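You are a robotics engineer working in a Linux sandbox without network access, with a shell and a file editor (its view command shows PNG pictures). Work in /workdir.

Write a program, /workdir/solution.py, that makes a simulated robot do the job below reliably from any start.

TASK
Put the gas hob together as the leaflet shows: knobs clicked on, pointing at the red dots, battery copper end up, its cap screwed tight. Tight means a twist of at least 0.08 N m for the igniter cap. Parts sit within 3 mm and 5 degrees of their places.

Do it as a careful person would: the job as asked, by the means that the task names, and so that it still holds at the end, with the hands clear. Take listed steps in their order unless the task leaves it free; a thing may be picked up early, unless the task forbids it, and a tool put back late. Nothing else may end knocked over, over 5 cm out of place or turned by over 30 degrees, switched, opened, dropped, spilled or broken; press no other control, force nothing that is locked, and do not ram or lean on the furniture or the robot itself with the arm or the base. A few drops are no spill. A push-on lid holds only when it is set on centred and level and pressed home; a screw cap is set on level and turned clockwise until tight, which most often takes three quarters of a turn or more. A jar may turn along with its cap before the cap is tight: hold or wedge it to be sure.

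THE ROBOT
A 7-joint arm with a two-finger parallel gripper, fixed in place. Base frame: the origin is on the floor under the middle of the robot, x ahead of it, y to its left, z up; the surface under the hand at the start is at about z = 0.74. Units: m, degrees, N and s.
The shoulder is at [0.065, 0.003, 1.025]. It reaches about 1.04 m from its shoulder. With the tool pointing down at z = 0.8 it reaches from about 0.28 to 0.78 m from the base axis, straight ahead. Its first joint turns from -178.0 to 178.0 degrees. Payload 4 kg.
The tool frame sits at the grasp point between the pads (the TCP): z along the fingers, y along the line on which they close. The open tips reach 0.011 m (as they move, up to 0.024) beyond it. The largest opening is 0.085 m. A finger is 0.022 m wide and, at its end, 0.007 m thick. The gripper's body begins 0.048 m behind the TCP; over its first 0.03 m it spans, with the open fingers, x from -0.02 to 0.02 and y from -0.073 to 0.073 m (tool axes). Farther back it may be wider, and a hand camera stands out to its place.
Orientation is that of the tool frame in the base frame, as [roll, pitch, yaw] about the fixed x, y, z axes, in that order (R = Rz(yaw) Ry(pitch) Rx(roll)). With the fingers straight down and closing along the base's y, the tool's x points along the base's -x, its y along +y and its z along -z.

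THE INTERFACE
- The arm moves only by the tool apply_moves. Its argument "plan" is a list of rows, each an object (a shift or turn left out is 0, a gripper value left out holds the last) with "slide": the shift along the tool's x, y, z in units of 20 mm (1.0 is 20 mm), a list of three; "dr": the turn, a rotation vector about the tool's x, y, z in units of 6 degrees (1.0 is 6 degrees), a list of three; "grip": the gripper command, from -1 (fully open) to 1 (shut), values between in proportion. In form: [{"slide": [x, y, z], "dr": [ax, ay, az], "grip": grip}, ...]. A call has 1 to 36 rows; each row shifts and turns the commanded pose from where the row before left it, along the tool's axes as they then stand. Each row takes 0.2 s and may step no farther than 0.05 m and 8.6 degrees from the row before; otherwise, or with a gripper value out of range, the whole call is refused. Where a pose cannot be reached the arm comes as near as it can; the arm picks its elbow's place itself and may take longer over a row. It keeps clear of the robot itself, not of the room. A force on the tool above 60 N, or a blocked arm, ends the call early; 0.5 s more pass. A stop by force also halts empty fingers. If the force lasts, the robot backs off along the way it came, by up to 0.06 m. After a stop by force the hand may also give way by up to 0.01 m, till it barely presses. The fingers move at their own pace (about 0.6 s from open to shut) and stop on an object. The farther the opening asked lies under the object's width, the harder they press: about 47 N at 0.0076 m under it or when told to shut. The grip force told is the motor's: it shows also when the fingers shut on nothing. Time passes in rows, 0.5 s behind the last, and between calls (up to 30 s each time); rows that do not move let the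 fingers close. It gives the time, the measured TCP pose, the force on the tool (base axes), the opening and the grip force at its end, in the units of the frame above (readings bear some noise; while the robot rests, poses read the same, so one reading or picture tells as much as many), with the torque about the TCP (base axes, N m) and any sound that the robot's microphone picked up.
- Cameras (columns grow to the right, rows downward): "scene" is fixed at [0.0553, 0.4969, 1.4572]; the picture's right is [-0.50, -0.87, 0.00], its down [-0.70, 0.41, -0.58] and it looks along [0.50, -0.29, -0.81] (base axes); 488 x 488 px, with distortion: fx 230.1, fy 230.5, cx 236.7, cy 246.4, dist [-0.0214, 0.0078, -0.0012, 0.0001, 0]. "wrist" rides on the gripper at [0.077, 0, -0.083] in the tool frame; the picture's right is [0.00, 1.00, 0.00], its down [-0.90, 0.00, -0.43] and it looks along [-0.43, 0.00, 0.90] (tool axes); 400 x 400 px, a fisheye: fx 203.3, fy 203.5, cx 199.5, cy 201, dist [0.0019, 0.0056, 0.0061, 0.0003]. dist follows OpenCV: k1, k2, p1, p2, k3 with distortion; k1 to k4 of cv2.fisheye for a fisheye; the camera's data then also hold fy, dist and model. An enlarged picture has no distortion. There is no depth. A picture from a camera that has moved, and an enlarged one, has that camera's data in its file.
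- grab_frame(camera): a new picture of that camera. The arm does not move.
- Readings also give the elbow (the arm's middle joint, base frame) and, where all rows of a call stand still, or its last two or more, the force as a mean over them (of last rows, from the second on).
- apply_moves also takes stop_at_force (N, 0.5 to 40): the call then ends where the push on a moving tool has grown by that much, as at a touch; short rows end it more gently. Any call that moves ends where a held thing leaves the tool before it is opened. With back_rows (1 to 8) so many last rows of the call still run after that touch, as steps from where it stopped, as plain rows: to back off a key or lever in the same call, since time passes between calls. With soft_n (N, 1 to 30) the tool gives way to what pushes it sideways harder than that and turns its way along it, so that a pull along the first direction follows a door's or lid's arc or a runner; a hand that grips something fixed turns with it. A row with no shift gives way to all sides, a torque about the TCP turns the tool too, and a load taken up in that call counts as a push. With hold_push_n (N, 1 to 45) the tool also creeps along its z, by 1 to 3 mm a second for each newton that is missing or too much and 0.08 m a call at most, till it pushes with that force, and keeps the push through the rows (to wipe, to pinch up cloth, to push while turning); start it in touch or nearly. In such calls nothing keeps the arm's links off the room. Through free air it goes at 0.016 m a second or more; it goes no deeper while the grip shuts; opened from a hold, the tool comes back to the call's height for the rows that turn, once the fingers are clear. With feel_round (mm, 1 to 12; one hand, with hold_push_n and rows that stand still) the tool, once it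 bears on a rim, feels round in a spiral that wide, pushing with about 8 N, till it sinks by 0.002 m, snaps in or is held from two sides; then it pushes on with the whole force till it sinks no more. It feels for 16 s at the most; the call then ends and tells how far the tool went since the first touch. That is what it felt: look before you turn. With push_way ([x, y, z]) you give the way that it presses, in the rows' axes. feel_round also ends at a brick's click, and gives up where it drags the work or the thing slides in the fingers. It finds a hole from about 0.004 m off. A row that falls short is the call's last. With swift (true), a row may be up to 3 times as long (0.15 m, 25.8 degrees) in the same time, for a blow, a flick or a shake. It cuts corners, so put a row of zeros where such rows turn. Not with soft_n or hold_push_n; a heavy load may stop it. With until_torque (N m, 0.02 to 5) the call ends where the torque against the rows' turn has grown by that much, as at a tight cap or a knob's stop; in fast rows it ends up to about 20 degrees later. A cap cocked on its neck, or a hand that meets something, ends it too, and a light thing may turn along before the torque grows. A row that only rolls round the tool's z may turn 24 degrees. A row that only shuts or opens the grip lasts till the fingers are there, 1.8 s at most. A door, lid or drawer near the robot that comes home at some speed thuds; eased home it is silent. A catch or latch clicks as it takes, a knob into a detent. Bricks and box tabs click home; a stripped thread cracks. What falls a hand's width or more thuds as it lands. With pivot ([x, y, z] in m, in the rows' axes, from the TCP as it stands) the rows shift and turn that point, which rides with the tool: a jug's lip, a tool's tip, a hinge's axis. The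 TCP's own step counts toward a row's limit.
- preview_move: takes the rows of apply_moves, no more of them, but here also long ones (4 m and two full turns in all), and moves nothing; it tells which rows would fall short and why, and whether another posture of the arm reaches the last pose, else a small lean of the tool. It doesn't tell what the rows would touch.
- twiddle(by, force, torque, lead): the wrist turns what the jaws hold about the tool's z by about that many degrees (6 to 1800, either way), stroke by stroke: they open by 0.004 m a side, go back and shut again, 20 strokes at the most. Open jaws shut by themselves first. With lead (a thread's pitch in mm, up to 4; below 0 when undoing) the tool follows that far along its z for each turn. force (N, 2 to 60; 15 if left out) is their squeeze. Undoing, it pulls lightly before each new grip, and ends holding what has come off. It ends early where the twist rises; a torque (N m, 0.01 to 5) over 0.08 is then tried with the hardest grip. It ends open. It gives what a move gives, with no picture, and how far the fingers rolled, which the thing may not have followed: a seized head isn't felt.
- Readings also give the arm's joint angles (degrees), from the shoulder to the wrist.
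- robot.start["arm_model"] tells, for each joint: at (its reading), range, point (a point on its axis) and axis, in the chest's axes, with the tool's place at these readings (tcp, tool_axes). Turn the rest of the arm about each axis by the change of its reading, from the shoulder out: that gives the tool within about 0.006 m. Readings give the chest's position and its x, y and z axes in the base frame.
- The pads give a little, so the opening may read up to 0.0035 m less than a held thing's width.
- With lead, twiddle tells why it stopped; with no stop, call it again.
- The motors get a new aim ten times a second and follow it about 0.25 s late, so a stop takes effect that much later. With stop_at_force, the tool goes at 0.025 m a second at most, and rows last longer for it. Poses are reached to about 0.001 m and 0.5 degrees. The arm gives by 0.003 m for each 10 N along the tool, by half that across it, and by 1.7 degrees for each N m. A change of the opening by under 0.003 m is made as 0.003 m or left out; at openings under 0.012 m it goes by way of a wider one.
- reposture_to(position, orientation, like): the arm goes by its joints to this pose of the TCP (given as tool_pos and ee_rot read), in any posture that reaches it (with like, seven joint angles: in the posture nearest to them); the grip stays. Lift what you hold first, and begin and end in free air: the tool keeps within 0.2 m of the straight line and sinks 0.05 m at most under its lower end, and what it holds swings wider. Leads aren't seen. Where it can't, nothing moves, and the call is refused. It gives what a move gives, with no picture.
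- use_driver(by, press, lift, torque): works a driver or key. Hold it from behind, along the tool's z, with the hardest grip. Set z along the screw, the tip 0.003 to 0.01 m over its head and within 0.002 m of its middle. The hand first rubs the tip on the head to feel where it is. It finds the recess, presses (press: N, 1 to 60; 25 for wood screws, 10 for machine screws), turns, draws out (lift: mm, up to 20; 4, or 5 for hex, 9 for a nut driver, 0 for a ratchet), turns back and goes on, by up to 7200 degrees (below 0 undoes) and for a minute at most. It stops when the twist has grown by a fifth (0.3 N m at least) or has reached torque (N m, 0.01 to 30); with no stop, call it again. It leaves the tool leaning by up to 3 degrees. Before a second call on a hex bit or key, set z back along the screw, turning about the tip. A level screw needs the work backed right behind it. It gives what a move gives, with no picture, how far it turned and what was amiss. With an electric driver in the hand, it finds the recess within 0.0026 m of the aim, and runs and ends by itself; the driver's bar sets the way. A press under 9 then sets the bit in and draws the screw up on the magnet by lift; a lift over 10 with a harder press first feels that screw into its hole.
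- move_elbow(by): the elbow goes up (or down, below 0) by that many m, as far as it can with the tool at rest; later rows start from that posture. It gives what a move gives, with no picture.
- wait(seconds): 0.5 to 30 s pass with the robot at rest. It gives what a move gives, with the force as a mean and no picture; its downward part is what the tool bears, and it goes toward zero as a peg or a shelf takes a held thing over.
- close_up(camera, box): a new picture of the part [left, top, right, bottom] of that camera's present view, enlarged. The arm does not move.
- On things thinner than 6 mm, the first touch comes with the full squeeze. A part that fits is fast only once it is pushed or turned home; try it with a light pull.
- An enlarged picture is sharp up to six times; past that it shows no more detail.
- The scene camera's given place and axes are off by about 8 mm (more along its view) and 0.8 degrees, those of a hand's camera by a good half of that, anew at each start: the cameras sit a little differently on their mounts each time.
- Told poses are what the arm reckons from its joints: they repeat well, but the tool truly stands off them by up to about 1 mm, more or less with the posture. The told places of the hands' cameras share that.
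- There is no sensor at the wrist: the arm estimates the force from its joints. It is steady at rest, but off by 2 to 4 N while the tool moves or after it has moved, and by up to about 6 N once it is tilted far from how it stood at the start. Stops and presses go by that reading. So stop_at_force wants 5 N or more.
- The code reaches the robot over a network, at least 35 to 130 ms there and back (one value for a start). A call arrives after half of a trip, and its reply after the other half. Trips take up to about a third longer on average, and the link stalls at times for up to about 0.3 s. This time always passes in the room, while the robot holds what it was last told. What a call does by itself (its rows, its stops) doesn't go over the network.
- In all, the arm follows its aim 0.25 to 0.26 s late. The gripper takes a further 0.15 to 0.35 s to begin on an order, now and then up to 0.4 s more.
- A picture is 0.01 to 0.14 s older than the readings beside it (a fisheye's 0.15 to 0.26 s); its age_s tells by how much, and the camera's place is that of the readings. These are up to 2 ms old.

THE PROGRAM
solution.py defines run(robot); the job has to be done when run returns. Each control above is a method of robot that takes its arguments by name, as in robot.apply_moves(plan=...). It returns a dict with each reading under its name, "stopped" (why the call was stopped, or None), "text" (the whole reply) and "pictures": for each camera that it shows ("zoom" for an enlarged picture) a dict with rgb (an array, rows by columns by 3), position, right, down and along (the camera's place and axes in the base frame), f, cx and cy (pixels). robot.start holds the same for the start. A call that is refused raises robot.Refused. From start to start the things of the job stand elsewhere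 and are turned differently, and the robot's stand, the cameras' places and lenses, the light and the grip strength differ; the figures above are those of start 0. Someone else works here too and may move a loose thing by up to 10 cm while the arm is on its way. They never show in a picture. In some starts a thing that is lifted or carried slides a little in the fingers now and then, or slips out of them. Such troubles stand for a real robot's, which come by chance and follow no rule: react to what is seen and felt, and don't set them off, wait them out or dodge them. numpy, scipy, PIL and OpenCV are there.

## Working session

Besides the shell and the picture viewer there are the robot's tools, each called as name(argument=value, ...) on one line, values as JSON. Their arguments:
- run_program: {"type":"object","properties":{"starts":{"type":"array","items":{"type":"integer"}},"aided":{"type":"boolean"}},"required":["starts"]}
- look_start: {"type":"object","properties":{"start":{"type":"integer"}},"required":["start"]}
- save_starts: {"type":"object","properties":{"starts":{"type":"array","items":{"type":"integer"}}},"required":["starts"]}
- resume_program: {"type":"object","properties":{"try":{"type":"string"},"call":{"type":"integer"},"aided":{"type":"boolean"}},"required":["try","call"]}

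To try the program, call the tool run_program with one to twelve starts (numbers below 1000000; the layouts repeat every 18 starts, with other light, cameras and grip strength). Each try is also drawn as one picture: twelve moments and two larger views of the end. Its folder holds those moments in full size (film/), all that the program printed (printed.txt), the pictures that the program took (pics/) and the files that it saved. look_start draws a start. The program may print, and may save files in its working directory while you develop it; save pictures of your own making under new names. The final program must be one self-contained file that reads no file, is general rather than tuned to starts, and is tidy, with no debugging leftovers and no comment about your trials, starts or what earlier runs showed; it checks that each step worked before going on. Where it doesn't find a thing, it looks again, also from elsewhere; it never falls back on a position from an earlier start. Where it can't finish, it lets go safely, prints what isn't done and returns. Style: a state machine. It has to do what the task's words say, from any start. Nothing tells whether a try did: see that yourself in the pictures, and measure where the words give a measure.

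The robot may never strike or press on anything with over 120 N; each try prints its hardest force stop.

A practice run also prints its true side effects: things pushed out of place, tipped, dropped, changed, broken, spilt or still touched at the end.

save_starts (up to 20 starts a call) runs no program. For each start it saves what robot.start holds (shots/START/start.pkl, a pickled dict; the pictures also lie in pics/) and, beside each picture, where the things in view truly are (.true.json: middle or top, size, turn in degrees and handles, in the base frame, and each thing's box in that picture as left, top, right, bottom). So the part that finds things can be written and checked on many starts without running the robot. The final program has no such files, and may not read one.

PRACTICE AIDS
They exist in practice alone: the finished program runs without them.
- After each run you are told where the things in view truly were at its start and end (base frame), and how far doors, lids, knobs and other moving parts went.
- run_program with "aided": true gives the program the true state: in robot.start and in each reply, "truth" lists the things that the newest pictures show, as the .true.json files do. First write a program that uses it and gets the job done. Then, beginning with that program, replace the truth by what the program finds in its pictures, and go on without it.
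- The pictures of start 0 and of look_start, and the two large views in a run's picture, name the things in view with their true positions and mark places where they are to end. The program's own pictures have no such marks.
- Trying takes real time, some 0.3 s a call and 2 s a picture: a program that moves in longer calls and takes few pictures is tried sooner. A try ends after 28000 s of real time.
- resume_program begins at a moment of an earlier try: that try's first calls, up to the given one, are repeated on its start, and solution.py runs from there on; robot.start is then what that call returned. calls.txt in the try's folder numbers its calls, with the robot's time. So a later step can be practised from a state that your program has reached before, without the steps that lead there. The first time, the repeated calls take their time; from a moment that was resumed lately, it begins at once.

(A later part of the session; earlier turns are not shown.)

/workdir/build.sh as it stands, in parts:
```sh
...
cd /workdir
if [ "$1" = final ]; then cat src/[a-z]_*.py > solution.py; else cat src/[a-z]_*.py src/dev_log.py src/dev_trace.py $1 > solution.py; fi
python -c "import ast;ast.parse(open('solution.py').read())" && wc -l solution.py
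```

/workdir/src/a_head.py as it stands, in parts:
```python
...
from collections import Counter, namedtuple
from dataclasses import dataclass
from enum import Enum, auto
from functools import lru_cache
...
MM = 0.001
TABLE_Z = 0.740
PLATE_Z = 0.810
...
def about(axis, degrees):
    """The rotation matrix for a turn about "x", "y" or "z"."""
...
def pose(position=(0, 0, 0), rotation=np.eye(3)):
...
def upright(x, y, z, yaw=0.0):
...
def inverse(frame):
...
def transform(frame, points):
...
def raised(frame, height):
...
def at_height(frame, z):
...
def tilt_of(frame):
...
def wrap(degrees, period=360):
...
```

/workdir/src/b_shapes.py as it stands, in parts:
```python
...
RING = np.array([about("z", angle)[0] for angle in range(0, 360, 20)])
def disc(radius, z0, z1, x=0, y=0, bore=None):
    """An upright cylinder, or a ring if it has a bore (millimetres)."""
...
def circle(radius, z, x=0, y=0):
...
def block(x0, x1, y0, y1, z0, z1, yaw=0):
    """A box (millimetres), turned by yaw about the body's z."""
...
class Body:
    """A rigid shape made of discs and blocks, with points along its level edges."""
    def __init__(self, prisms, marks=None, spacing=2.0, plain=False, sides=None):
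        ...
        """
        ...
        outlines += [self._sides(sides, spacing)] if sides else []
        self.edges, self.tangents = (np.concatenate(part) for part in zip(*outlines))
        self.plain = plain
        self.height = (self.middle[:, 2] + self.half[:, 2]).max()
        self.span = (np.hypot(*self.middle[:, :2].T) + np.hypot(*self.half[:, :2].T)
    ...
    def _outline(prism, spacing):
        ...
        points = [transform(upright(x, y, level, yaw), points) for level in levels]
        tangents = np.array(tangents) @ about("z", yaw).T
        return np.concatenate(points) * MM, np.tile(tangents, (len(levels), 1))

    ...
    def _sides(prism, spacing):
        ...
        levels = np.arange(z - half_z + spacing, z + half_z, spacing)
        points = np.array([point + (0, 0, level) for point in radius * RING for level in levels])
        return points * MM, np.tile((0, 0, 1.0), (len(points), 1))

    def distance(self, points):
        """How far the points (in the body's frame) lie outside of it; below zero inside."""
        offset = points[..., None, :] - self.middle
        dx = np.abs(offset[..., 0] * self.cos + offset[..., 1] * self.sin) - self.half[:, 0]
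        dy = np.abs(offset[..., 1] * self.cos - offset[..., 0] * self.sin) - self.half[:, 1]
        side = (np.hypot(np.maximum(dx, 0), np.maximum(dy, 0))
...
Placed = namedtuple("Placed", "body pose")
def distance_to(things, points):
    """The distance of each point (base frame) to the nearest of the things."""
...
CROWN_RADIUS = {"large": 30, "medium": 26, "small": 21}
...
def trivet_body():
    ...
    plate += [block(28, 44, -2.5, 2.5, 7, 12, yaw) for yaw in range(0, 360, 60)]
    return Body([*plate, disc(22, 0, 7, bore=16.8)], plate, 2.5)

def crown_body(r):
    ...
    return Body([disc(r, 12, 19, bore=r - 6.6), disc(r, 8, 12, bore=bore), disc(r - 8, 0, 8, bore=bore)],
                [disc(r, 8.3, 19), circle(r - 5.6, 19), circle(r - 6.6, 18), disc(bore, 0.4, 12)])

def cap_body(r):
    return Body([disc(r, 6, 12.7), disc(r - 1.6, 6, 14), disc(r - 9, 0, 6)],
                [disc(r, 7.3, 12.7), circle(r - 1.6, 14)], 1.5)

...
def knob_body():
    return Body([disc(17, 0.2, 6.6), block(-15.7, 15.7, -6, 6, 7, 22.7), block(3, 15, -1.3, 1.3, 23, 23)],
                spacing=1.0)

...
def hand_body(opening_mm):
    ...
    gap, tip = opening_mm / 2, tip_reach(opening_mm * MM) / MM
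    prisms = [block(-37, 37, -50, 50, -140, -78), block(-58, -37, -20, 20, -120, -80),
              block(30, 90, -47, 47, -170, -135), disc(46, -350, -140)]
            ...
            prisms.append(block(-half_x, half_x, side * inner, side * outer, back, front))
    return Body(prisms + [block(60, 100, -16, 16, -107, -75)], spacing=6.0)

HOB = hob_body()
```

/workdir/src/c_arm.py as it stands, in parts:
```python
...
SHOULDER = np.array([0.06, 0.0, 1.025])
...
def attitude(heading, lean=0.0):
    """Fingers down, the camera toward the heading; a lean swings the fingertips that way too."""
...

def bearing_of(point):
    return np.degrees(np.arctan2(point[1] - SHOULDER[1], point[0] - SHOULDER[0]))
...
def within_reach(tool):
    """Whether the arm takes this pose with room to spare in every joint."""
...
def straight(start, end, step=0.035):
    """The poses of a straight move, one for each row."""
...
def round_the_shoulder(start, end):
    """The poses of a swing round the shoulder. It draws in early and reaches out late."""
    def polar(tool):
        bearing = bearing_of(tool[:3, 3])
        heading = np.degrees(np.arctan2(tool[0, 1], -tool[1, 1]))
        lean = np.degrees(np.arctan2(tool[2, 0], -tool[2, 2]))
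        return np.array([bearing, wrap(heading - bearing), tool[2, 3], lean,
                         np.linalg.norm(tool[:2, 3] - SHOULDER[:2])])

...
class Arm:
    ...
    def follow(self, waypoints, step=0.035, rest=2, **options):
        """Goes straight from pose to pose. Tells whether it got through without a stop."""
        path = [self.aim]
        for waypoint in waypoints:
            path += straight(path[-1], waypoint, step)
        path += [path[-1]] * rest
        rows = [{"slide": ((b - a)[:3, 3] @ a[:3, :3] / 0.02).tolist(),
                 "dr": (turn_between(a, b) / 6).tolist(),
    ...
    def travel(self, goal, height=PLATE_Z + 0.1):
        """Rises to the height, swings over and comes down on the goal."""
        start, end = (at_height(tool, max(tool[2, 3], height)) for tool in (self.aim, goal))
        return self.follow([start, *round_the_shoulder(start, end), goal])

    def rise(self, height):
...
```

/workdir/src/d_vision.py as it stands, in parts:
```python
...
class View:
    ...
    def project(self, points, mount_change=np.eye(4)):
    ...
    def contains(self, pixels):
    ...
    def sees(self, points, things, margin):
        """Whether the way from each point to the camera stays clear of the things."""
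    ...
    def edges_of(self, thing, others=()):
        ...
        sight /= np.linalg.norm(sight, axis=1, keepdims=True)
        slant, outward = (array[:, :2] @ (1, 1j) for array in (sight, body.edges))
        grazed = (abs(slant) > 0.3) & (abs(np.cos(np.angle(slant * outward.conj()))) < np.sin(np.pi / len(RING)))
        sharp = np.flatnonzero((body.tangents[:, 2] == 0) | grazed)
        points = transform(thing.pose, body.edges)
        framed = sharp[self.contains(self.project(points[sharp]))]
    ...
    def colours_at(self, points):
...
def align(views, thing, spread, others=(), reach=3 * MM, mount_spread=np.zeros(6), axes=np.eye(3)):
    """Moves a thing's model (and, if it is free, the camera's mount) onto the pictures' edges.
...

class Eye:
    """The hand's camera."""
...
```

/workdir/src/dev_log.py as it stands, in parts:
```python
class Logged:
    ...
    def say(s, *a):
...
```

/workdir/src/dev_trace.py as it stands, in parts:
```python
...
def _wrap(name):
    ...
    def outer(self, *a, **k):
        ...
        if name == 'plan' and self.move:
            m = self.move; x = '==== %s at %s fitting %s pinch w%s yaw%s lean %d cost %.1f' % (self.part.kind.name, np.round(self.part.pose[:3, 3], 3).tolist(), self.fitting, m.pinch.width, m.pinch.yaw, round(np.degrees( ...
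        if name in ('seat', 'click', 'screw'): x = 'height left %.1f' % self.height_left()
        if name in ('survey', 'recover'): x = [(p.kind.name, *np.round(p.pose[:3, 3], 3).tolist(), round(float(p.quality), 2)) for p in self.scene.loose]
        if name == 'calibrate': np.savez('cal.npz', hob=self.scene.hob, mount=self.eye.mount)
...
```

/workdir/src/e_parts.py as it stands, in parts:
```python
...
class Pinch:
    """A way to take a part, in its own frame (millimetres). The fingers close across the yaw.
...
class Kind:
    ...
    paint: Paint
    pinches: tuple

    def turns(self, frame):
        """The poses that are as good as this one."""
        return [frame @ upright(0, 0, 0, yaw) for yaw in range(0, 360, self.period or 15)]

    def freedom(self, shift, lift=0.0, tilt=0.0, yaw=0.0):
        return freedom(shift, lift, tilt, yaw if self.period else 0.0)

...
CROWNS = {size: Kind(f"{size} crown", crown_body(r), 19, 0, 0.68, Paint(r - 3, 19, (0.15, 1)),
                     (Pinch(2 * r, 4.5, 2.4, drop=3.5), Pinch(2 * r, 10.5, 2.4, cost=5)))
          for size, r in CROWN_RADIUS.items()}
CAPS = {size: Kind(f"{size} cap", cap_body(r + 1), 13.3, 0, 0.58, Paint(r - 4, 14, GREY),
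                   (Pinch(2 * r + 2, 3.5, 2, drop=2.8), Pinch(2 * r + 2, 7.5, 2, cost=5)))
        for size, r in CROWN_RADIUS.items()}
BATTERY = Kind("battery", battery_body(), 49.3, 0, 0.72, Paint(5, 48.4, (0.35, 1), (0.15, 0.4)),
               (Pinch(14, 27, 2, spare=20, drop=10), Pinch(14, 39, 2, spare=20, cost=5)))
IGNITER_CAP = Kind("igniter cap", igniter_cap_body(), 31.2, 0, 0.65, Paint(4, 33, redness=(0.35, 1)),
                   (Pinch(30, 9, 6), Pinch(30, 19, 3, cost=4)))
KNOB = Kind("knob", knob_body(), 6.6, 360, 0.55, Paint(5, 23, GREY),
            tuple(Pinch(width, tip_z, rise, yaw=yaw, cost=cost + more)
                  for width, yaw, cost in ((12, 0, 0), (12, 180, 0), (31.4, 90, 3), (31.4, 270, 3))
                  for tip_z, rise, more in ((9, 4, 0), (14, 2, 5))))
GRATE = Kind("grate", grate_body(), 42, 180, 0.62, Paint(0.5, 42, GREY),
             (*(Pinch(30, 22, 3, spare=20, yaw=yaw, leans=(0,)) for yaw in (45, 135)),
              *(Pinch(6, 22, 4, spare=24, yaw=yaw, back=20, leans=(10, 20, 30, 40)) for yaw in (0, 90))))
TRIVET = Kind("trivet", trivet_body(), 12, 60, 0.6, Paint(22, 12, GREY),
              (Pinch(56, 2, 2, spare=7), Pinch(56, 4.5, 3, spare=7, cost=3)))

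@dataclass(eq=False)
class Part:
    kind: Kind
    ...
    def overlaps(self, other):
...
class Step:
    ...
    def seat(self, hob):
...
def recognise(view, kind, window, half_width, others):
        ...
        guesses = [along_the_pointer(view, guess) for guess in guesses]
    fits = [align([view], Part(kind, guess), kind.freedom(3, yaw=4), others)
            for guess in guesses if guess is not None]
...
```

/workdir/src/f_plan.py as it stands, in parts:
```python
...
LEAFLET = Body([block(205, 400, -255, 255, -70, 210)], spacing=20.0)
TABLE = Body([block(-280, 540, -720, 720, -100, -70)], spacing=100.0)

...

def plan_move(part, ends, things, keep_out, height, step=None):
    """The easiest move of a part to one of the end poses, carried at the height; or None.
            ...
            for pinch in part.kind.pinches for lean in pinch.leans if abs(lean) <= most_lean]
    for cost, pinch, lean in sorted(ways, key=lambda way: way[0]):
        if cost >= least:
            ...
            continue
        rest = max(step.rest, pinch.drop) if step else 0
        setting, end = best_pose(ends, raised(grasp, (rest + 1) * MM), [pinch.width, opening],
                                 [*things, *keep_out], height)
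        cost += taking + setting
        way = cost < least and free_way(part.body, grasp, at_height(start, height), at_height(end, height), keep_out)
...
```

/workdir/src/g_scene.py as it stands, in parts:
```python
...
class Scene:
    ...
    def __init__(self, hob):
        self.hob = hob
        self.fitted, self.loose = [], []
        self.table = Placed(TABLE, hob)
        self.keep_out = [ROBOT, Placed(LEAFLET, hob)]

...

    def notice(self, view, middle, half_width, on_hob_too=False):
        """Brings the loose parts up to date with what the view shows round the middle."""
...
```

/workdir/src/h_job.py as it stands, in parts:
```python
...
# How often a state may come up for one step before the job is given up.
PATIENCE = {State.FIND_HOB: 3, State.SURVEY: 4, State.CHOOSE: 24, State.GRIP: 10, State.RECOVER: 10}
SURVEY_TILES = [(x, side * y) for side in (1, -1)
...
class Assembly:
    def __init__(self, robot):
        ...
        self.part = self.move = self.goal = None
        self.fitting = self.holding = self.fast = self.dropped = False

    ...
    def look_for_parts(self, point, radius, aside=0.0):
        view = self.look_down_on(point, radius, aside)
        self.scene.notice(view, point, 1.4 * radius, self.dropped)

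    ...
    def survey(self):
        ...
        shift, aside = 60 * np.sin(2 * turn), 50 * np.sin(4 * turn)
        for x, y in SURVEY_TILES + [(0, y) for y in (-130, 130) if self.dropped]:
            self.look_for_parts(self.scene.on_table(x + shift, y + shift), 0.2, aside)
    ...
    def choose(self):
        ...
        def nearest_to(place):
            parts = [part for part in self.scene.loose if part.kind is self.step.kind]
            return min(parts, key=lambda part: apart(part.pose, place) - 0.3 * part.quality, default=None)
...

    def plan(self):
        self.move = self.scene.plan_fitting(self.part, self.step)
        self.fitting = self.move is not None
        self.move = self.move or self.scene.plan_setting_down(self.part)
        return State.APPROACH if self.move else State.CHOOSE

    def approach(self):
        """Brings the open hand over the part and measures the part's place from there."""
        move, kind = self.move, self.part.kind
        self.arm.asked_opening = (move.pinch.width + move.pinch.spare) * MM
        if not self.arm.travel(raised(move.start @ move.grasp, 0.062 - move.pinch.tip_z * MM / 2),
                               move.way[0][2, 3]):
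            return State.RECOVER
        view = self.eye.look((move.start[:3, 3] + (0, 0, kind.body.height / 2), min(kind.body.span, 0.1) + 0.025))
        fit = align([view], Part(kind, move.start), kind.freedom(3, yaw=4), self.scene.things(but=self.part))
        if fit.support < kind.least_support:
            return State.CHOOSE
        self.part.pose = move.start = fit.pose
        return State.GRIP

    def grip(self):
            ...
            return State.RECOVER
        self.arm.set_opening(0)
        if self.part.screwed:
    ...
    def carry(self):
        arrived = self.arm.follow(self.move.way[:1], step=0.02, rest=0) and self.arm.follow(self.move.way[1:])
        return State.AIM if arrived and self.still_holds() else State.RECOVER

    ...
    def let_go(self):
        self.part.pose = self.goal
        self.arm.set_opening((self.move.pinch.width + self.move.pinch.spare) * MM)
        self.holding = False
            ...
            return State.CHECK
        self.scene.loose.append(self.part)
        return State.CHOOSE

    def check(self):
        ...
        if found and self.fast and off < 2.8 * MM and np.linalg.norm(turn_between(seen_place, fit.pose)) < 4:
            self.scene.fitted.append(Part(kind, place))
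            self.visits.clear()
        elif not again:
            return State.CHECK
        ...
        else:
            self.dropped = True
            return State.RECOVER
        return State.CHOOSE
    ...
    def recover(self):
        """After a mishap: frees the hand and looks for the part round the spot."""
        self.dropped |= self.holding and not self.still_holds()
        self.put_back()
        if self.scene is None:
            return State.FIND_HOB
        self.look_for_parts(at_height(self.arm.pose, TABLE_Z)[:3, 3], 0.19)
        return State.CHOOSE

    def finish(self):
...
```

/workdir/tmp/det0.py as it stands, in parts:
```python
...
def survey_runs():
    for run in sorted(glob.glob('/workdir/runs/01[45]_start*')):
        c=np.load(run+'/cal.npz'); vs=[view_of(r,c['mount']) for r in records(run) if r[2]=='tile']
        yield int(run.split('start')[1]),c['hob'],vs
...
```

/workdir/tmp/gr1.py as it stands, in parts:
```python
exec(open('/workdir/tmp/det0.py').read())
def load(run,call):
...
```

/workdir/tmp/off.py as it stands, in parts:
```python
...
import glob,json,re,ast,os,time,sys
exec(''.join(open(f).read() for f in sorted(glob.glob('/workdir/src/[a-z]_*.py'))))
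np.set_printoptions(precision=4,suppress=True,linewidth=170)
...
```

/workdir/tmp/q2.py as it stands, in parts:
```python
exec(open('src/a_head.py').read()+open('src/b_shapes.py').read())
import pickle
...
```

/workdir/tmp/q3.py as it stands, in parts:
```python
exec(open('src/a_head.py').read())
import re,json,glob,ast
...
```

View /workdir/tmp/m.png

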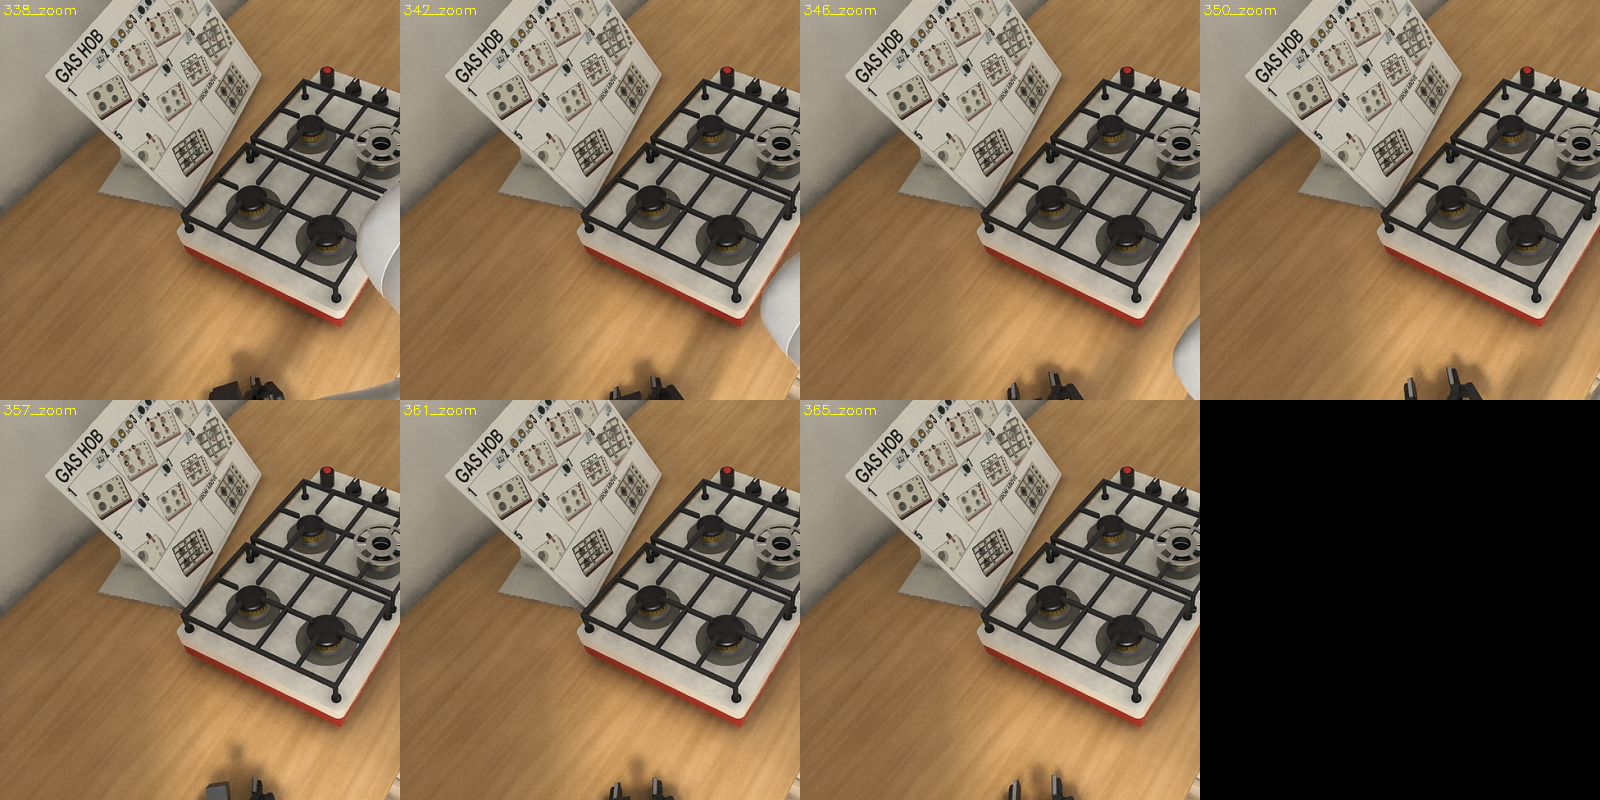

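```bash
cd /workdir
cat > tmp/sub.py <<'EOF'
def sub(f,a,b,n=1):
    f='/workdir/src/'+f; s=open(f).read(); assert a in s,(f,a); open(f,'w').write(s.replace(a,b) if n==0 else s.replace(a,b,n))
def cut(f,a,b,new):
    f='/workdir/src/'+f; s=open(f).read(); i=s.index(a); j=s.index(b,i) if b else len(s); open(f,'w').write(s[:i]+new+s[j:])
EOF
python - <<'EOF'
exec(open('/workdir/tmp/sub.py').read())
sub('a_head.py','from dataclasses import dataclass\n','from copy import copy\nfrom dataclasses import dataclass, replace\n')
f='b_shapes.py'
sub(f,"self.edges, self.tangents = (np.concatenate(part) for part in zip(*outlines))\n        self.plain = plain\n","self.edges, self.tangents, self.normals = (np.concatenate(part) for part in zip(*outlines))\n        self.plain, self.frame = plain, None\n")
sub(f,"""        tangents = np.array(tangents) @ about("z", yaw).T
        return np.concatenate(points) * MM, np.tile(tangents, (len(levels), 1))""","""        tangents = np.tile(tangents @ about("z", yaw).T, (len(levels), 1))
        return np.concatenate(points) * MM, tangents, np.zeros_like(tangents)""")
sub(f,"""        points = np.array([point + (0, 0, level) for point in radius * RING for level in levels])
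        return points * MM, np.tile((0, 0, 1.0), (len(points), 1))
""","""        points = np.array([point + (0, 0, level) for level in levels for point in radius * RING])
        return points * MM, np.tile((0, 0, 1.0), (len(points), 1)), np.tile(RING, (len(levels), 1))

    def resting(self, rotation, middle):
        \"\"\"The pose in which the body, so turned, rests on z = 0 with a point of it over the origin.\"\"\"
        x, y, _ = rotation @ middle
        return pose((-x, -y, -(self.edges @ rotation[2]).min()), rotation)

    def laid(self, frame):
        \"\"\"The same shape, lying in that pose.\"\"\"
        body = copy(self)
        body.frame, body.edges = frame, transform(frame, self.edges)
        body.tangents, body.normals = self.tangents @ frame[:3, :3].T, self.normals @ frame[:3, :3].T
        body.height, body.span = body.edges[:, 2].max(), np.hypot(*body.edges[:, :2].T).max()
        return body
""")
sub(f,"""below zero inside.\"\"\"
""","""below zero inside.\"\"\"
        if self.frame is not None:
            points = transform(inverse(self.frame), points)
""")
sub(f,"block(60, 100, -16, 16, -107, -75)","block(60, 90, -16, 16, -120, -86)")
sub(f,"block(-58, -37, -20, 20, -120, -80)","block(-55, -37, -20, 20, -120, -80)")
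sub(f,"return Body([*plate, disc(22, 0, 7, bore=16.8)], plate, 2.5)","return Body([*plate, disc(22, 0, 7, bore=16.8)], [*plate, circle(22, 0)], 2.5)")
sub(f,"circle(r - 6.6, 18), disc(bore, 0.4, 12)])","circle(r - 6.6, 18), disc(bore, 0, 12), circle(r - 8, 0)])")
sub(f,"[disc(r, 7.3, 12.7), circle(r - 1.6, 14)], 1.5)","[disc(r, 7.3, 12.7), circle(r - 1.6, 14), circle(r - 9, 0)], 1.5)")

f='c_arm.py'
sub(f,'''def bearing_of(point):''','''def heading_of(tool):
    return np.degrees(np.arctan2(tool[0, 1], -tool[1, 1]))


def lean_of(tool):
    return np.degrees(np.arctan2(tool[2, 0], -tool[2, 2]))


def bearing_of(point):''')
sub(f,'''        heading = np.degrees(np.arctan2(tool[0, 1], -tool[1, 1]))
        lean = np.degrees(np.arctan2(tool[2, 0], -tool[2, 2]))
        return np.array([bearing, wrap(heading - bearing), tool[2, 3], lean,
''','''        return np.array([bearing, wrap(heading_of(tool) - bearing), tool[2, 3], lean_of(tool),
''')
sub(f,'''        start, end = (at_height(tool, max(tool[2, 3], height)) for tool in (self.aim, goal))
        return self.follow([start, *round_the_shoulder(start, end), goal])
''','''        def straightened(tool):
            plumb = pose(tool[:3, 3], attitude(heading_of(tool)))
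            return plumb if abs(lean_of(tool)) > 25 and within_reach(plumb) else tool

        start, end = (at_height(tool, max(tool[2, 3], height)) for tool in (self.aim, goal))
        swing = round_the_shoulder(straightened(start), straightened(end))
        return self.follow([start, straightened(start), *swing, end, goal])
''')
sub(f,'''        for waypoint in waypoints:
            path += straight(path[-1], waypoint, step)
''','''        for waypoint in waypoints:
            if not np.allclose(waypoint, path[-1]):
                path += straight(path[-1], waypoint, step)
''')

f='d_vision.py'
cut(f,"        slant, outward = (array","        points = transform(thing.pose, body.edges)","""        slant = np.linalg.norm(np.cross(sight, body.tangents), axis=1)
        grazed = abs((sight * body.normals).sum(axis=1)) < slant * np.sin(np.pi / len(RING))
        sharp = np.flatnonzero((slant > 0.3) & grazed)
""")
sub(f,'''class Eye:''','''def patches(view, window, half_width, ground, known):
    """The middles of what lies on the ground round the window's pose and is no known thing."""
    pitch = 1.5 * MM
    steps = np.arange(-half_width, half_width, pitch)
    grid = window[:3, 3] + np.stack([*np.meshgrid(steps, steps), np.zeros((len(steps),) * 2)], axis=-1)
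    open_ground = view.contains(view.project(grid)) & (distance_to([ground], grid) < MM)
    if not open_ground.any():
        return []
    colours = view.colours_at(grid)
    tints = (colours + 10) / (colours + 10).sum(axis=-1, keepdims=True)
    odd = open_ground & (np.linalg.norm(tints - np.median(tints[open_ground], axis=0), axis=-1) > 0.07)
    odd = ndimage.binary_opening(odd, np.ones((5, 5)))
    coarse = np.zeros_like(odd)
    coarse[::2, ::2] = odd[::2, ::2]
    coarse[coarse] = view.sees(grid[coarse], [view.hand, *known], 2 * MM)
    labels, count = ndimage.label(ndimage.binary_fill_holes(coarse[::2, ::2]))
    cells = [grid[::2, ::2][labels == label + 1] for label in range(count)]
    return [points.mean(axis=0) for points in cells if 25 < len(points) < 1300]


class Eye:''')

f='e_parts.py'
sub(f,'''    pinches: tuple

''','''    pinches: tuple
    heavy: bool = False
    righting: float = 0    # for a fallen part, the turn about y that sets it up

''')
cut(f,'''
    def freedom(self, shift''','''

GREY =''','')
sub(f,'''for yaw in (0, 90))))
TRIVET''','''for yaw in (0, 90))),
             heavy=True)
TRIVET''')
sub(f,"(31.4, 90, 3), (31.4, 270, 3)","(31.4, 90, 8), (31.4, 270, 8)")
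sub(f,'''@dataclass(eq=False)
class Part:''','''def fallen(kind, tipped, righting, middle, width, depth, yaw=0, length=None):
    """A kind as it lies when it has tipped over toward -x by so many degrees.

    It is taken across the width, "depth" under the point "middle" of its axis, or by its ends if
    it has a length (millimetres).
    """
    frame = kind.body.resting(about("y", -tipped) @ about("z", yaw), (0, 0, middle * MM))
    tip_z = transform(frame, (0, 0, middle * MM))[2] / MM - depth
    pinches = [Pinch(width, tip_z, 0, leans=range(-30, 67, 4)), Pinch(width, tip_z, 0, yaw=180)]
    pinches += [Pinch(length, tip_z, 2, yaw=yaw, cost=4) for yaw in (90, 270) if length]
    return replace(kind, body=kind.body.laid(frame), pinches=tuple(pinches), righting=righting,
                   period=kind.period and 180 if tipped == 180 else 360)


FALLEN = {
    **{CROWNS[size]: (fallen(CROWNS[size], 180, 112, 13.5, 2 * r, 4), fallen(CROWNS[size], 90, 60, 13.5, 2 * r, 7))
       for size, r in CROWN_RADIUS.items()},
    **{CAPS[size]: (fallen(CAPS[size], 180, 112, 10, 2 * r + 2, 2.5), fallen(CAPS[size], 90, 60, 10, 2 * r + 2, 7))
       for size, r in CROWN_RADIUS.items()},
    BATTERY: (fallen(BATTERY, 90, 90, 25, 14, 5.5, length=50),),
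    IGNITER_CAP: (fallen(IGNITER_CAP, 180, 90, 16, 30, 7), fallen(IGNITER_CAP, 90, 90, 16, 30, 9, length=33)),
    KNOB: (fallen(KNOB, 180, 56, 3.5, 34, 9, 90), fallen(KNOB, 124.5, 100, 3.5, 34, 8, 90),
           fallen(KNOB, 94, 75, 3.5, 34, 8, 180)),
    TRIVET: (fallen(TRIVET, 180, 112, 9.5, 56, 1.2),),
    GRATE: ()}


@dataclass(eq=False)
class Part:''')
sub(f,"kind.freedom(3, yaw=4), others)","freedom(3, yaw=4), others)")
open('/workdir/src/'+f,'a').write('''

def recognise_fallen(view, kind, patch, others):
    """The fallen part that best explains a patch on the table; or None."""
    camera, best = view.camera[:3, 3], None
    for lying in FALLEN[kind]:
        middle = (lying.body.edges.min(axis=0) + lying.body.edges.max(axis=0)) / 2
        seen = patch + (camera - patch) * middle[2] / (camera - patch)[2]
        guesses = [upright(*seen, yaw) @ pose(-middle) for yaw in range(0, lying.period or 1, 20)]
        fits = [align([view], Part(lying, guess), freedom(5, yaw=10), others, 7 * MM) for guess in guesses]
        for fit in sorted(fits, key=lambda fit: -fit.support)[:3]:
            fit = align([view], Part(lying, fit.pose), freedom(3, yaw=4), others)
            if fit.shown > 0.6 and fit.support > (best.quality if best else lying.least_support):
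                best = Part(lying, fit.pose, fit.support)
    return best
''')

f='f_plan.py'
cut(f,'def plan_move','    for cost, pinch, lean in sorted','''def plan_move(part, ends, things, keep_out, height, leans=(-50, 50), rest=None):
    """The easiest move of a part to one of the end poses, carried at the height; or None.

    The hand takes it with a lean in that range. In a seat, it stays "rest" over its end pose.
    """
    best, least = None, np.inf
    ways = [(pinch.cost + abs(lean) / 5, pinch, lean)
            for pinch in part.kind.pinches for lean in pinch.leans if leans[0] <= lean <= leans[1]]
''')
sub(f,'''        rest = max(step.rest, pinch.drop) if step else 0
        setting, end = best_pose(ends, raised(grasp, (rest + 1) * MM), [pinch.width, opening],
                                 [*things, *keep_out], height)
''','''        short = 0 if rest is None else max(rest, pinch.drop) + 1
        setting, end = best_pose(ends, raised(grasp, short * MM), [pinch.width, opening],
                                 [*things, *keep_out], height)
''')

f='g_scene.py'
cut(f,'    def notice(',None,'''    def notice(self, view, middle, half_width):
        """Brings the loose parts up to date with what the view shows round the middle."""
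        def gone(part):
            fit = align([view], part, freedom(2, yaw=3), self.things(but=part))
            return fit.shown > 0.75 and fit.support < part.kind.least_support - 0.1

        hob = Placed(HOB, self.hob)
        parts = [part for part in self.loose if not gone(part)]
        for kind in dict.fromkeys(step.kind for step in self.steps_left):
            for ground, z in [(self.table, TABLE_Z)] + [(hob, PLATE_Z)] * (kind in self.astray):
                found = recognise(view, kind, upright(*middle[:2], z), half_width, [hob])
                parts += [part for part in found if distance_to([ground], part.pose[None, :3, 3]) < MM]
        if self.astray:
            certain = [hob, *self.fitted, *(part for part in parts if part.quality > 0.85)]
            for patch in patches(view, upright(*middle[:2], TABLE_Z), half_width, self.table, certain):
                parts += filter(None, (recognise_fallen(view, kind, patch, [hob]) for kind in self.astray))
        self.loose = []
        solid = [part for part in self.fitted if part.kind is not GRATE]
        for part in sorted(parts, key=lambda part: -part.quality):
            if not any(part.overlaps(other) for other in self.loose + solid):
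                self.loose.append(part)

    def plan(self, part, ends, moved=None, **options):
        things = [self.table, *self.things(but=moved or part)]
        return plan_move(part, ends, things, self.keep_out, self.carrying_height(), **options)

    def plan_fitting(self, part, step):
        most = step.fastening.value
        return self.plan(part, part.kind.turns(step.seat(self.hob)), leans=(-most, most), rest=step.rest)

    def free_spots(self, part):
        """Points of the table with room for the part; first those near it that the arm reaches best."""
        def awkwardness(point):
            return abs(np.linalg.norm(point[:2] - SHOULDER[:2]) - 0.55)

        grid = product(range(-210, 100, 30), (-1, 1), range(330, 640, 30))
        spots = np.array([self.on_table(x, side * y) for x, side, y in grid])
        room = np.min([thing.body.distance(transform(inverse(thing.pose), spots + (0, 0, 0.02)))
                       for thing in self.things(but=part)], axis=0)
        here = part.pose[:3, 3]
        spots = [spot for spot in spots[room > part.body.span + 0.04]
                 if awkwardness(spot) < max(0.1, awkwardness(here) - 0.05)]
        return sorted(spots, key=lambda spot: awkwardness(spot) + 0.1 * np.linalg.norm(spot - here))

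    def plan_righting(self, part, spots, moved=None):
        """A move that turns a fallen part up and sets it down on one of the spots."""
        turn = part.kind.righting
        turned = part.body.resting(about("y", turn), (0, 0, part.body.height / 2))
        ends = [upright(*spot, yaw) @ turned for spot in spots for yaw in range(0, 360, 15)]
        return self.plan(part, ends, moved, leans=(turn - 54, 66))

    def plan_setting_down(self, part):
        """A move to a spot where the part is easier to take; for a fallen one, to turn up."""
        kind = part.kind
        for spot in self.free_spots(part)[:40]:
            ends = [upright(*spot, yaw) for yaw in range(0, kind.period or 1, 15)]
            if kind.righting:
                ends = [end for end in ends if self.plan_righting(Part(kind, end), [spot], part)]
            elif np.linalg.norm(spot - part.pose[:3, 3]) < 0.03:
                continue
            move = self.plan(part, [turned for end in ends for turned in kind.turns(end)])
            if move:
                return move
        return None
''')
sub(f,"        self.fitted, self.loose = [], []\n","        self.fitted, self.loose = [], []\n        self.astray = set()    # the kinds of which a part may have fallen\n")

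f='h_job.py'
sub(f,"self.fitting = self.holding = self.fast = self.dropped = False","self.fitting = self.holding = self.fast = False")
sub(f,"self.scene.notice(view, point, 1.4 * radius, self.dropped)","self.scene.notice(view, point, 1.4 * radius)")
sub(f,"""        for x, y in SURVEY_TILES + [(0, y) for y in (-130, 130) if self.dropped]:""","""        if turn:
            self.scene.astray.add(self.step.kind)
        for x, y in SURVEY_TILES + [(0, y) for y in (-130, 130) if turn]:""")
sub(f,"if part.kind is self.step.kind]","if part.kind.name == self.step.kind.name]")
cut(f,"    def plan(self):","    def approach(self)",'''    def plan(self):
        """Plans to fit the part; failing that, to turn it up or to set it down somewhere better."""
        scene, part = self.scene, self.part
        if part.kind.righting:
            self.move = scene.plan_righting(part, scene.free_spots(part)[:12])
        else:
            self.move = scene.plan_fitting(part, self.step)
        self.fitting = bool(self.move and not part.kind.righting)
        self.move = self.move or scene.plan_setting_down(part)
        return State.APPROACH if self.move else State.CHOOSE

''')
sub(f,"kind.freedom(","freedom(",0)
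sub(f,"""        if fit.support < kind.least_support:
            return State.CHOOSE
""","""        if fit.support < kind.least_support:
            self.scene.loose.remove(self.part)
            return State.RECOVER
""")
sub(f,"""        arrived = self.arm.follow(self.move.way[:1], step=0.02, rest=0) and self.arm.follow(self.move.way[1:])
""","""        step = 0.004 if self.part.kind.heavy else 0.02    # far out, the shoulder has little to spare
        arrived = self.arm.follow(self.move.way[:1], step, rest=0) and self.arm.follow(self.move.way[1:])
""")
sub(f,"""        self.part.pose = self.goal
        self.arm.set_opening""","""        self.arm.set_opening""")
sub(f,"""        self.scene.loose.append(self.part)
        return State.CHOOSE
""","""        self.scene.loose.append(Part(self.step.kind, upright(*self.goal[:2, 3], TABLE_Z), quality=0))
        return State.CHOOSE
""")
sub(f,"""            self.dropped = True
            return State.RECOVER""","""            return State.RECOVER""")
sub(f,"""        self.dropped |= self.holding and not self.still_holds()
        self.put_back()
        if self.scene is None:
            return State.FIND_HOB
        self.look_for_parts(at_height(self.arm.pose, TABLE_Z)[:3, 3], 0.19)
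""","""        self.put_back()
        if self.scene is None:
            return State.FIND_HOB
        self.scene.astray.add(self.step.kind)
        self.look_for_parts(at_height(self.arm.pose, TABLE_Z)[:3, 3], 0.19, 40 * np.sin(2 * self.visits[State.RECOVER] - 2))
""")
sub(f,"State.GRIP: 10,","State.GRIP: 14,")
EOF
./build.sh; cat > tmp/fa0.py <<'EOF'
exec(open('/workdir/tmp/det0.py').read())
def load(run,call):
    run=glob.glob('/workdir/runs/'+run.replace('_','_start'))[0]; c=np.load(run+'/cal.npz')
    return view_of([r for r in records(run) if r[1]>=call][0],c['mount']),c['hob']
def show(cases,cols=3,scale=1):
  ims=[]
  for run,call,kind in cases:
    v,hob=load(run,call); sc=Scene(hob); sc.astray.add(kind); t=time.time(); m=ground(v,TABLE_Z)
    sc.notice(v,m,0.25); 
    print(run,call,'%.1fs'%(time.time()-t),[(p.kind.name,p.kind.righting,*np.round(p.pose[:2,3],3).tolist(),round(float(p.quality),2)) for p in sc.loose], 'upright:',[round(float(p.quality),2) for p in recognise(v,kind,upright(*m),0.25,[])])
    im=draw(v,sc.loose,scale=scale)
    for p in patches(v,upright(*m),0.25,sc.table,[Placed(HOB,hob)]):
        q=v.project(p)*scale; cv2.circle(im,(int(q.real),int(q.imag)),3,(0,0,255),-1)
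    ims.append(im)
  sheet(ims,cols)
if sys.argv[0].endswith('fa0.py'):
    print([ (r[1],r[2]) for r in records('/workdir/runs/017_start6') if r[2]=='recover'])
    n=[r[1] for r in records('/workdir/runs/017_start6') if r[2]=='recover'][-1]
    show([('018_12',223,KNOB),('018_12',345,KNOB),('017_6',n,CAPS['small']),('018_2',137,CAPS['small']),('018_12',71,CROWNS['medium']),('018_0',269,KNOB)],scale=1)
EOF
python tmp/fa0.py
```

```text
1428 solution.py
[(72, 'recover'), (154, 'recover')]
018_12 223 3.9s [('knob', 56, 0.369, 0.372, 1.0), ('knob', 0, 0.405, 0.499, 0.91), ('knob', 56, 0.308, 0.401, 0.86)] upright: [0.76, 0.91]
018_12 345 3.7s [('knob', 56, 0.369, 0.372, 1.0)] upright: []
017_6 154 3.5s [('small cap', 112, 0.333, -0.27, 0.88)] upright: [0.68]
018_2 137 4.1s [('small cap', 0, 0.297, -0.221, 0.84)] upright: [0.84]
018_12 71 3.0s [('medium crown', 0, 0.341, 0.612, 0.88), ('small crown', 0, 0.305, 0.536, 0.84), ('knob', 0, 0.405, 0.499, 0.84)] upright: [0.88]
018_0 269 5.6s [('knob', 0, 0.293, 0.505, 0.85)] upright: [0.85]
```

View /workdir/tmp/m.png

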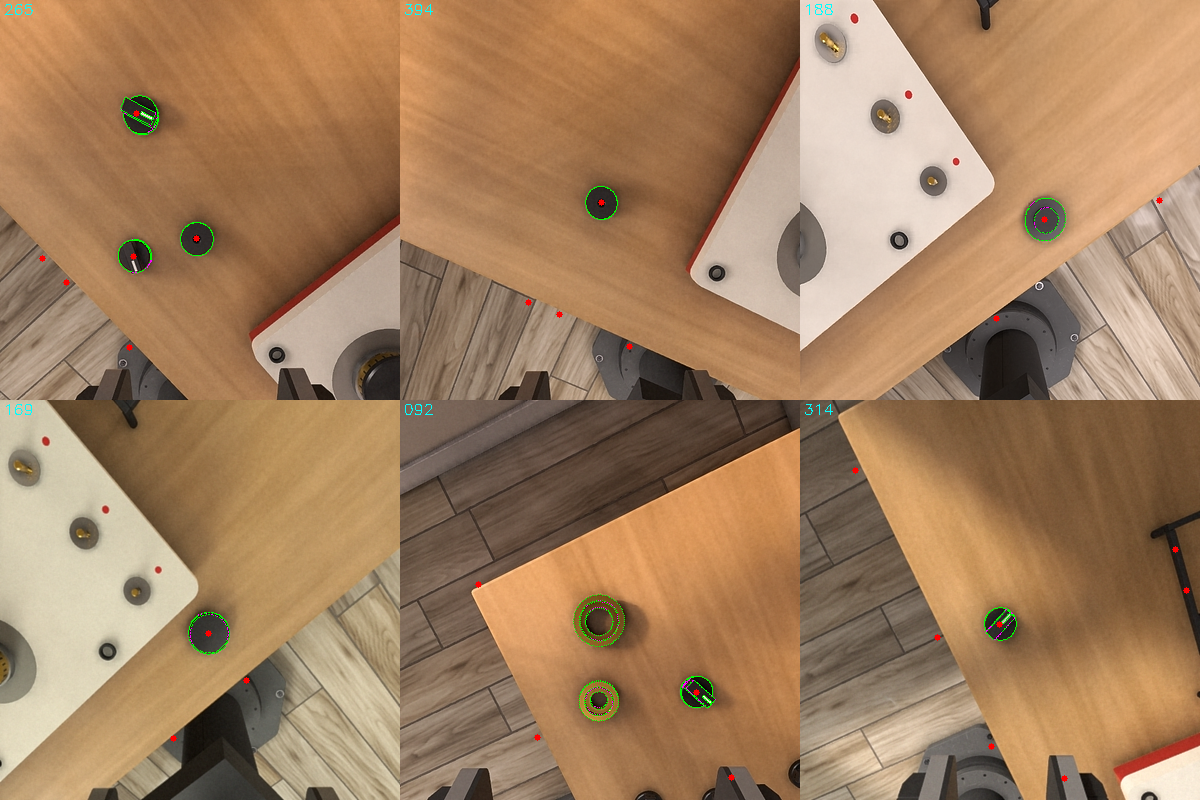

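```bash
cd /workdir; python - <<'EOF'
exec(open('/workdir/tmp/sub.py').read())
sub('b_shapes.py','''    return Body([disc(17, 0.2, 6.6), block(-15.7, 15.7, -6, 6, 7, 22.7), block(3, 15, -1.3, 1.3, 23, 23)],
                spacing=1.0)''','''    return Body([disc(17, 0.2, 6.6), block(-15.7, 15.7, -6, 6, 7, 22.7), block(3, 15, -1.3, 1.3, 23, 23),
                 circle(4, 0)], spacing=1.0)''')
sub('f_plan.py','block(-280, 540, -720, 720, -100, -70)','block(-270, 530, -700, 700, -100, -70)')
f='e_parts.py'
sub(f,'''                   period=kind.period and 180 if tipped == 180 else 360)''','''                   period=kind.period % 360 if tipped == 180 else 360, least_support=0.7)''')
sub(f,"fallen(KNOB, 180, 56, 3.5, 34, 9, 90)","fallen(KNOB, 180, 70, 3.5, 34, 9, 90)")
sub(f,"BATTERY: (fallen(BATTERY, 90, 90, 25, 14, 5.5, length=50),),","BATTERY: (fallen(BATTERY, 180, 90, 25, 14, 5), fallen(BATTERY, 90, 90, 25, 14, 5.5, length=50)),")
cut(f,"def recognise_fallen",None,'''def recognise_fallen(view, kind, patch, others):
    """The fallen parts that would explain a patch on the table. They count as less likely."""
    camera, found = view.camera[:3, 3], []
    for lying in FALLEN[kind]:
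        middle = (lying.body.edges.min(axis=0) + lying.body.edges.max(axis=0)) / 2
        seen = patch + (camera - patch) * middle[2] / (camera - patch)[2]
        guesses = [upright(*seen, yaw) @ pose(-middle) for yaw in range(0, lying.period or 1, 20)]
        fits = [align([view], Part(lying, guess), freedom(5, yaw=10), others, 7 * MM) for guess in guesses]
        fits = [align([view], Part(lying, fit.pose), freedom(3, yaw=4), others)
                for fit in sorted(fits, key=lambda fit: -fit.support)[:3]]
        found += [Part(lying, fit.pose, fit.support - 0.08) for fit in fits
                  if fit.shown > 0.6 and fit.support > lying.least_support]
    return found
''')
sub('g_scene.py','''            for patch in patches(view, upright(*middle[:2], TABLE_Z), half_width, self.table, certain):
                parts += filter(None, (recognise_fallen(view, kind, patch, [hob]) for kind in self.astray))
''','''            unknown = patches(view, upright(*middle[:2], TABLE_Z), half_width, self.table, certain)
            for patch, kind in product(unknown, self.astray):
                parts += recognise_fallen(view, kind, patch, [hob])
''')
sub('h_job.py',"""            self.scene.fitted.append(Part(kind, place))
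""","""            self.scene.fitted.append(Part(kind, place))
            self.scene.astray &= {step.kind for step in self.scene.steps_left}
""")
sub('dev_trace.py',"(self.part.kind.name, np.round","(self.part.kind.name + ('/%d' % self.part.kind.righting if self.part.kind.righting else ''), np.round")
sub('dev_trace.py',"x = [(p.kind.name, *","x = [(p.kind.name, p.kind.righting, *")
EOF
python tmp/fa0.py
cat > tmp/tumble.py <<'EOF'

TUMBLE = {0: (116, 0), 3: (116, 0), 4: (116, 0), 7: (116, 0), 8: (90, 0), 9: (90, 0), 10: (112, 90), 11: (90, 0), 12: (116, 90), 16: (116, 0)}
_plan, _let_go = Assembly.plan, Assembly.let_go
def plan(self):
    n = len(self.scene.fitted); k = self.part.kind
    if n in TUMBLE and not k.righting:
        turn, yaw = TUMBLE[n]
        w = {KNOB: 34}.get(k, k.pinches[0].width); z = {BATTERY: 22, IGNITER_CAP: 10, KNOB: 1.5, TRIVET: 4}.get(k, 5)
        body = k.body.laid(upright(0, 0, 0, yaw)) if yaw else k.body
        self.part.pose = self.part.pose @ upright(0, 0, 0, -yaw)
        self.part.kind = replace(k, body=body, righting=turn, period=180 if k is KNOB else k.period, pinches=(Pinch(w, z, 0, spare=k.pinches[0].spare, leans=range(-30, 67, 4)),))
        self.fake = self.part.kind
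    return _plan(self)
def let_go(self):
    if self.part.kind is getattr(self, 'fake', None) and tilt_of(self.goal) > 30:
        TUMBLE.pop(len(self.scene.fitted)); self.scene.astray.add(self.step.kind); _LOG.say('TUMBLED')
    return _let_go(self)
Assembly.plan, Assembly.let_go = plan, let_go
EOF
./build.sh tmp/tumble.py
```

```text
[(72, 'recover'), (154, 'recover')]
018_12 223 3.4s [('knob', 0, 0.405, 0.499, 0.91), ('knob', 70, 0.369, 0.372, 0.91), ('knob', 0, 0.305, 0.402, 0.76)] upright: [0.76, 0.91]
018_12 345 2.9s [('knob', 70, 0.369, 0.372, 0.9)] upright: []
017_6 154 3.5s [('small cap', 112, 0.333, -0.27, 0.8)] upright: [0.68]
018_2 137 3.4s [('small cap', 0, 0.297, -0.221, 0.84)] upright: [0.84]
018_12 71 2.6s [('medium crown', 0, 0.341, 0.612, 0.88), ('small crown', 0, 0.305, 0.536, 0.84), ('knob', 0, 0.405, 0.499, 0.84)] upright: [0.88]
018_0 269 4.1s [('knob', 0, 0.293, 0.505, 0.85)] upright: [0.85]
1448 solution.py
```

run_program(starts=[1,4])

```text
start 1: the program ran to its end; ended at 383 s after 144 calls; force stops 0; side effects: none; picture: runs/021_start1/film.png
truly, at the start (base frame, m): large burner crown middle [0.284, 0.404, 0.749], turned -46.0 degrees; large burner cap middle [0.418, -0.344, 0.747], turned -88.0 degrees; medium burner crown middle [0.259, 0.519, 0.749], turned -146.0 degrees; medium burner cap middle [0.459, -0.25, 0.747], turned -93.0 degrees; small burner crown middle [0.456, 0.466, 0.749], turned -155.0 degrees; small burner cap middle [0.326, -0.25, 0.747], turned -137.0 degrees; medium burner crown middle [0.43, 0.363, 0.749], turned -50.0 degrees; medium burner cap middle [0.32, -0.34, 0.747], turned 31.0 degrees; pan grate middle [0.698, 0.447, 0.761], turned -99.0 degrees; pan grate middle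 [0.705, -0.334, 0.761], turned -85.0 degrees; coffee pot trivet middle [0.32, -0.468, 0.746], turned 68.0 degrees; igniter battery middle [0.429, -0.448, 0.765], turned -2.0 degrees; hob knob middle [0.279, 0.599, 0.751], turned -20.0 degrees; hob knob middle [0.474, 0.605, 0.751], turned -103.0 degrees; hob knob middle [0.374, 0.694, 0.751], turned 6.0 degrees; hob knob middle [0.399, 0.585, 0.751], turned 32.0 degrees
truly, at the end (base frame, m): large burner crown middle [0.299, 0.387, 0.749], turned -127.0 degrees; large burner cap middle [0.418, -0.344, 0.747], turned -88.0 degrees; medium burner crown middle [0.259, 0.519, 0.749], turned -146.0 degrees; medium burner cap middle [0.459, -0.25, 0.747], turned -93.0 degrees; small burner crown middle [0.456, 0.466, 0.749], turned -155.0 degrees; small burner cap middle [0.326, -0.25, 0.747], turned -137.0 degrees; medium burner crown middle [0.43, 0.363, 0.749], turned -50.0 degrees; medium burner cap middle [0.32, -0.34, 0.747], turned 31.0 degrees; pan grate middle [0.698, 0.447, 0.761], turned -99.0 degrees; pan grate middle [0.705, -0.334, 0.761], turned -85.0 degrees; coffee pot trivet middle [0.32, -0.468, 0.746], turned 68.0 degrees; igniter battery middle [0.429, -0.448, 0.765], turned -2.0 degrees; hob knob middle [0.279, 0.599, 0.751], turned -20.0 degrees; hob knob middle [0.474, 0.605, 0.751], turned -103.0 degrees; hob knob middle [0.374, 0.694, 0.751], turned 6.0 degrees; hob knob middle [0.399, 0.585, 0.751], turned 32.0 degrees
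Not done: large crown, medium crown, medium crown, small crown, large cap, medium cap, medium cap, small cap, battery, igniter cap, knob, knob, knob, knob, grate, grate, trivet

start 4: the program ran to its end; ended at 879 s after 156 calls; force stops 0; side effects: none; picture: runs/021_start4/film.png
truly, at the start (base frame, m): large burner crown middle [0.223, 0.271, 0.749], turned 92.0 degrees; large burner cap middle [0.366, -0.446, 0.747], turned -94.0 degrees; medium burner crown middle [0.224, 0.386, 0.749], turned 15.0 degrees; medium burner cap middle [0.295, -0.335, 0.747], turned -25.0 degrees; small burner crown middle [0.589, 0.533, 0.749], turned -157.0 degrees; small burner cap middle [0.231, -0.222, 0.747], turned 147.0 degrees; medium burner crown middle [0.372, 0.338, 0.749], turned -106.0 degrees; medium burner cap middle [0.263, -0.436, 0.747], turned 132.0 degrees; pan grate middle [0.572, 0.372, 0.761], turned -88.0 degrees; pan grate middle [0.588, -0.394, 0.761], turned -95.0 degrees; coffee pot trivet middle [0.27, -0.608, 0.746], turned 62.0 degrees; igniter battery middle [0.418, -0.546, 0.765], turned 170.0 degrees; hob knob middle [0.294, 0.515, 0.751], turned 70.0 degrees; hob knob middle [0.342, 0.417, 0.751], turned -128.0 degrees; hob knob middle [0.351, 0.508, 0.751], turned -2.0 degrees; hob knob middle [0.382, 0.635, 0.751], turned -104.0 degrees
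truly, at the end (base frame, m): large burner crown middle [0.252, 0.575, 0.749], turned -17.0 degrees; large burner cap middle [0.366, -0.446, 0.747], turned -94.0 degrees; medium burner crown middle [0.224, 0.386, 0.749], turned 15.0 degrees; medium burner cap middle [0.295, -0.335, 0.747], turned -25.0 degrees; small burner crown middle [0.589, 0.533, 0.749], turned -157.0 degrees; small burner cap middle [0.231, -0.222, 0.747], turned 147.0 degrees; medium burner crown middle [0.372, 0.338, 0.749], turned -106.0 degrees; medium burner cap middle [0.263, -0.436, 0.747], turned 132.0 degrees; pan grate middle [0.572, 0.372, 0.761], turned -88.0 degrees; pan grate middle [0.588, -0.394, 0.761], turned -95.0 degrees; coffee pot trivet middle [0.27, -0.608, 0.746], turned 62.0 degrees; igniter battery middle [0.418, -0.546, 0.765], turned 170.0 degrees; hob knob middle [0.294, 0.515, 0.751], turned 70.0 degrees; hob knob middle [0.342, 0.417, 0.751], turned -128.0 degrees; hob knob middle [0.351, 0.508, 0.751], turned -2.0 degrees; hob knob middle [0.382, 0.635, 0.751], turned -104.0 degrees
Not done: large crown, medium crown, medium crown, small crown, large cap, medium cap, medium cap, small cap, battery, igniter cap, knob, knob, knob, knob, grate, grate, trivet
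```

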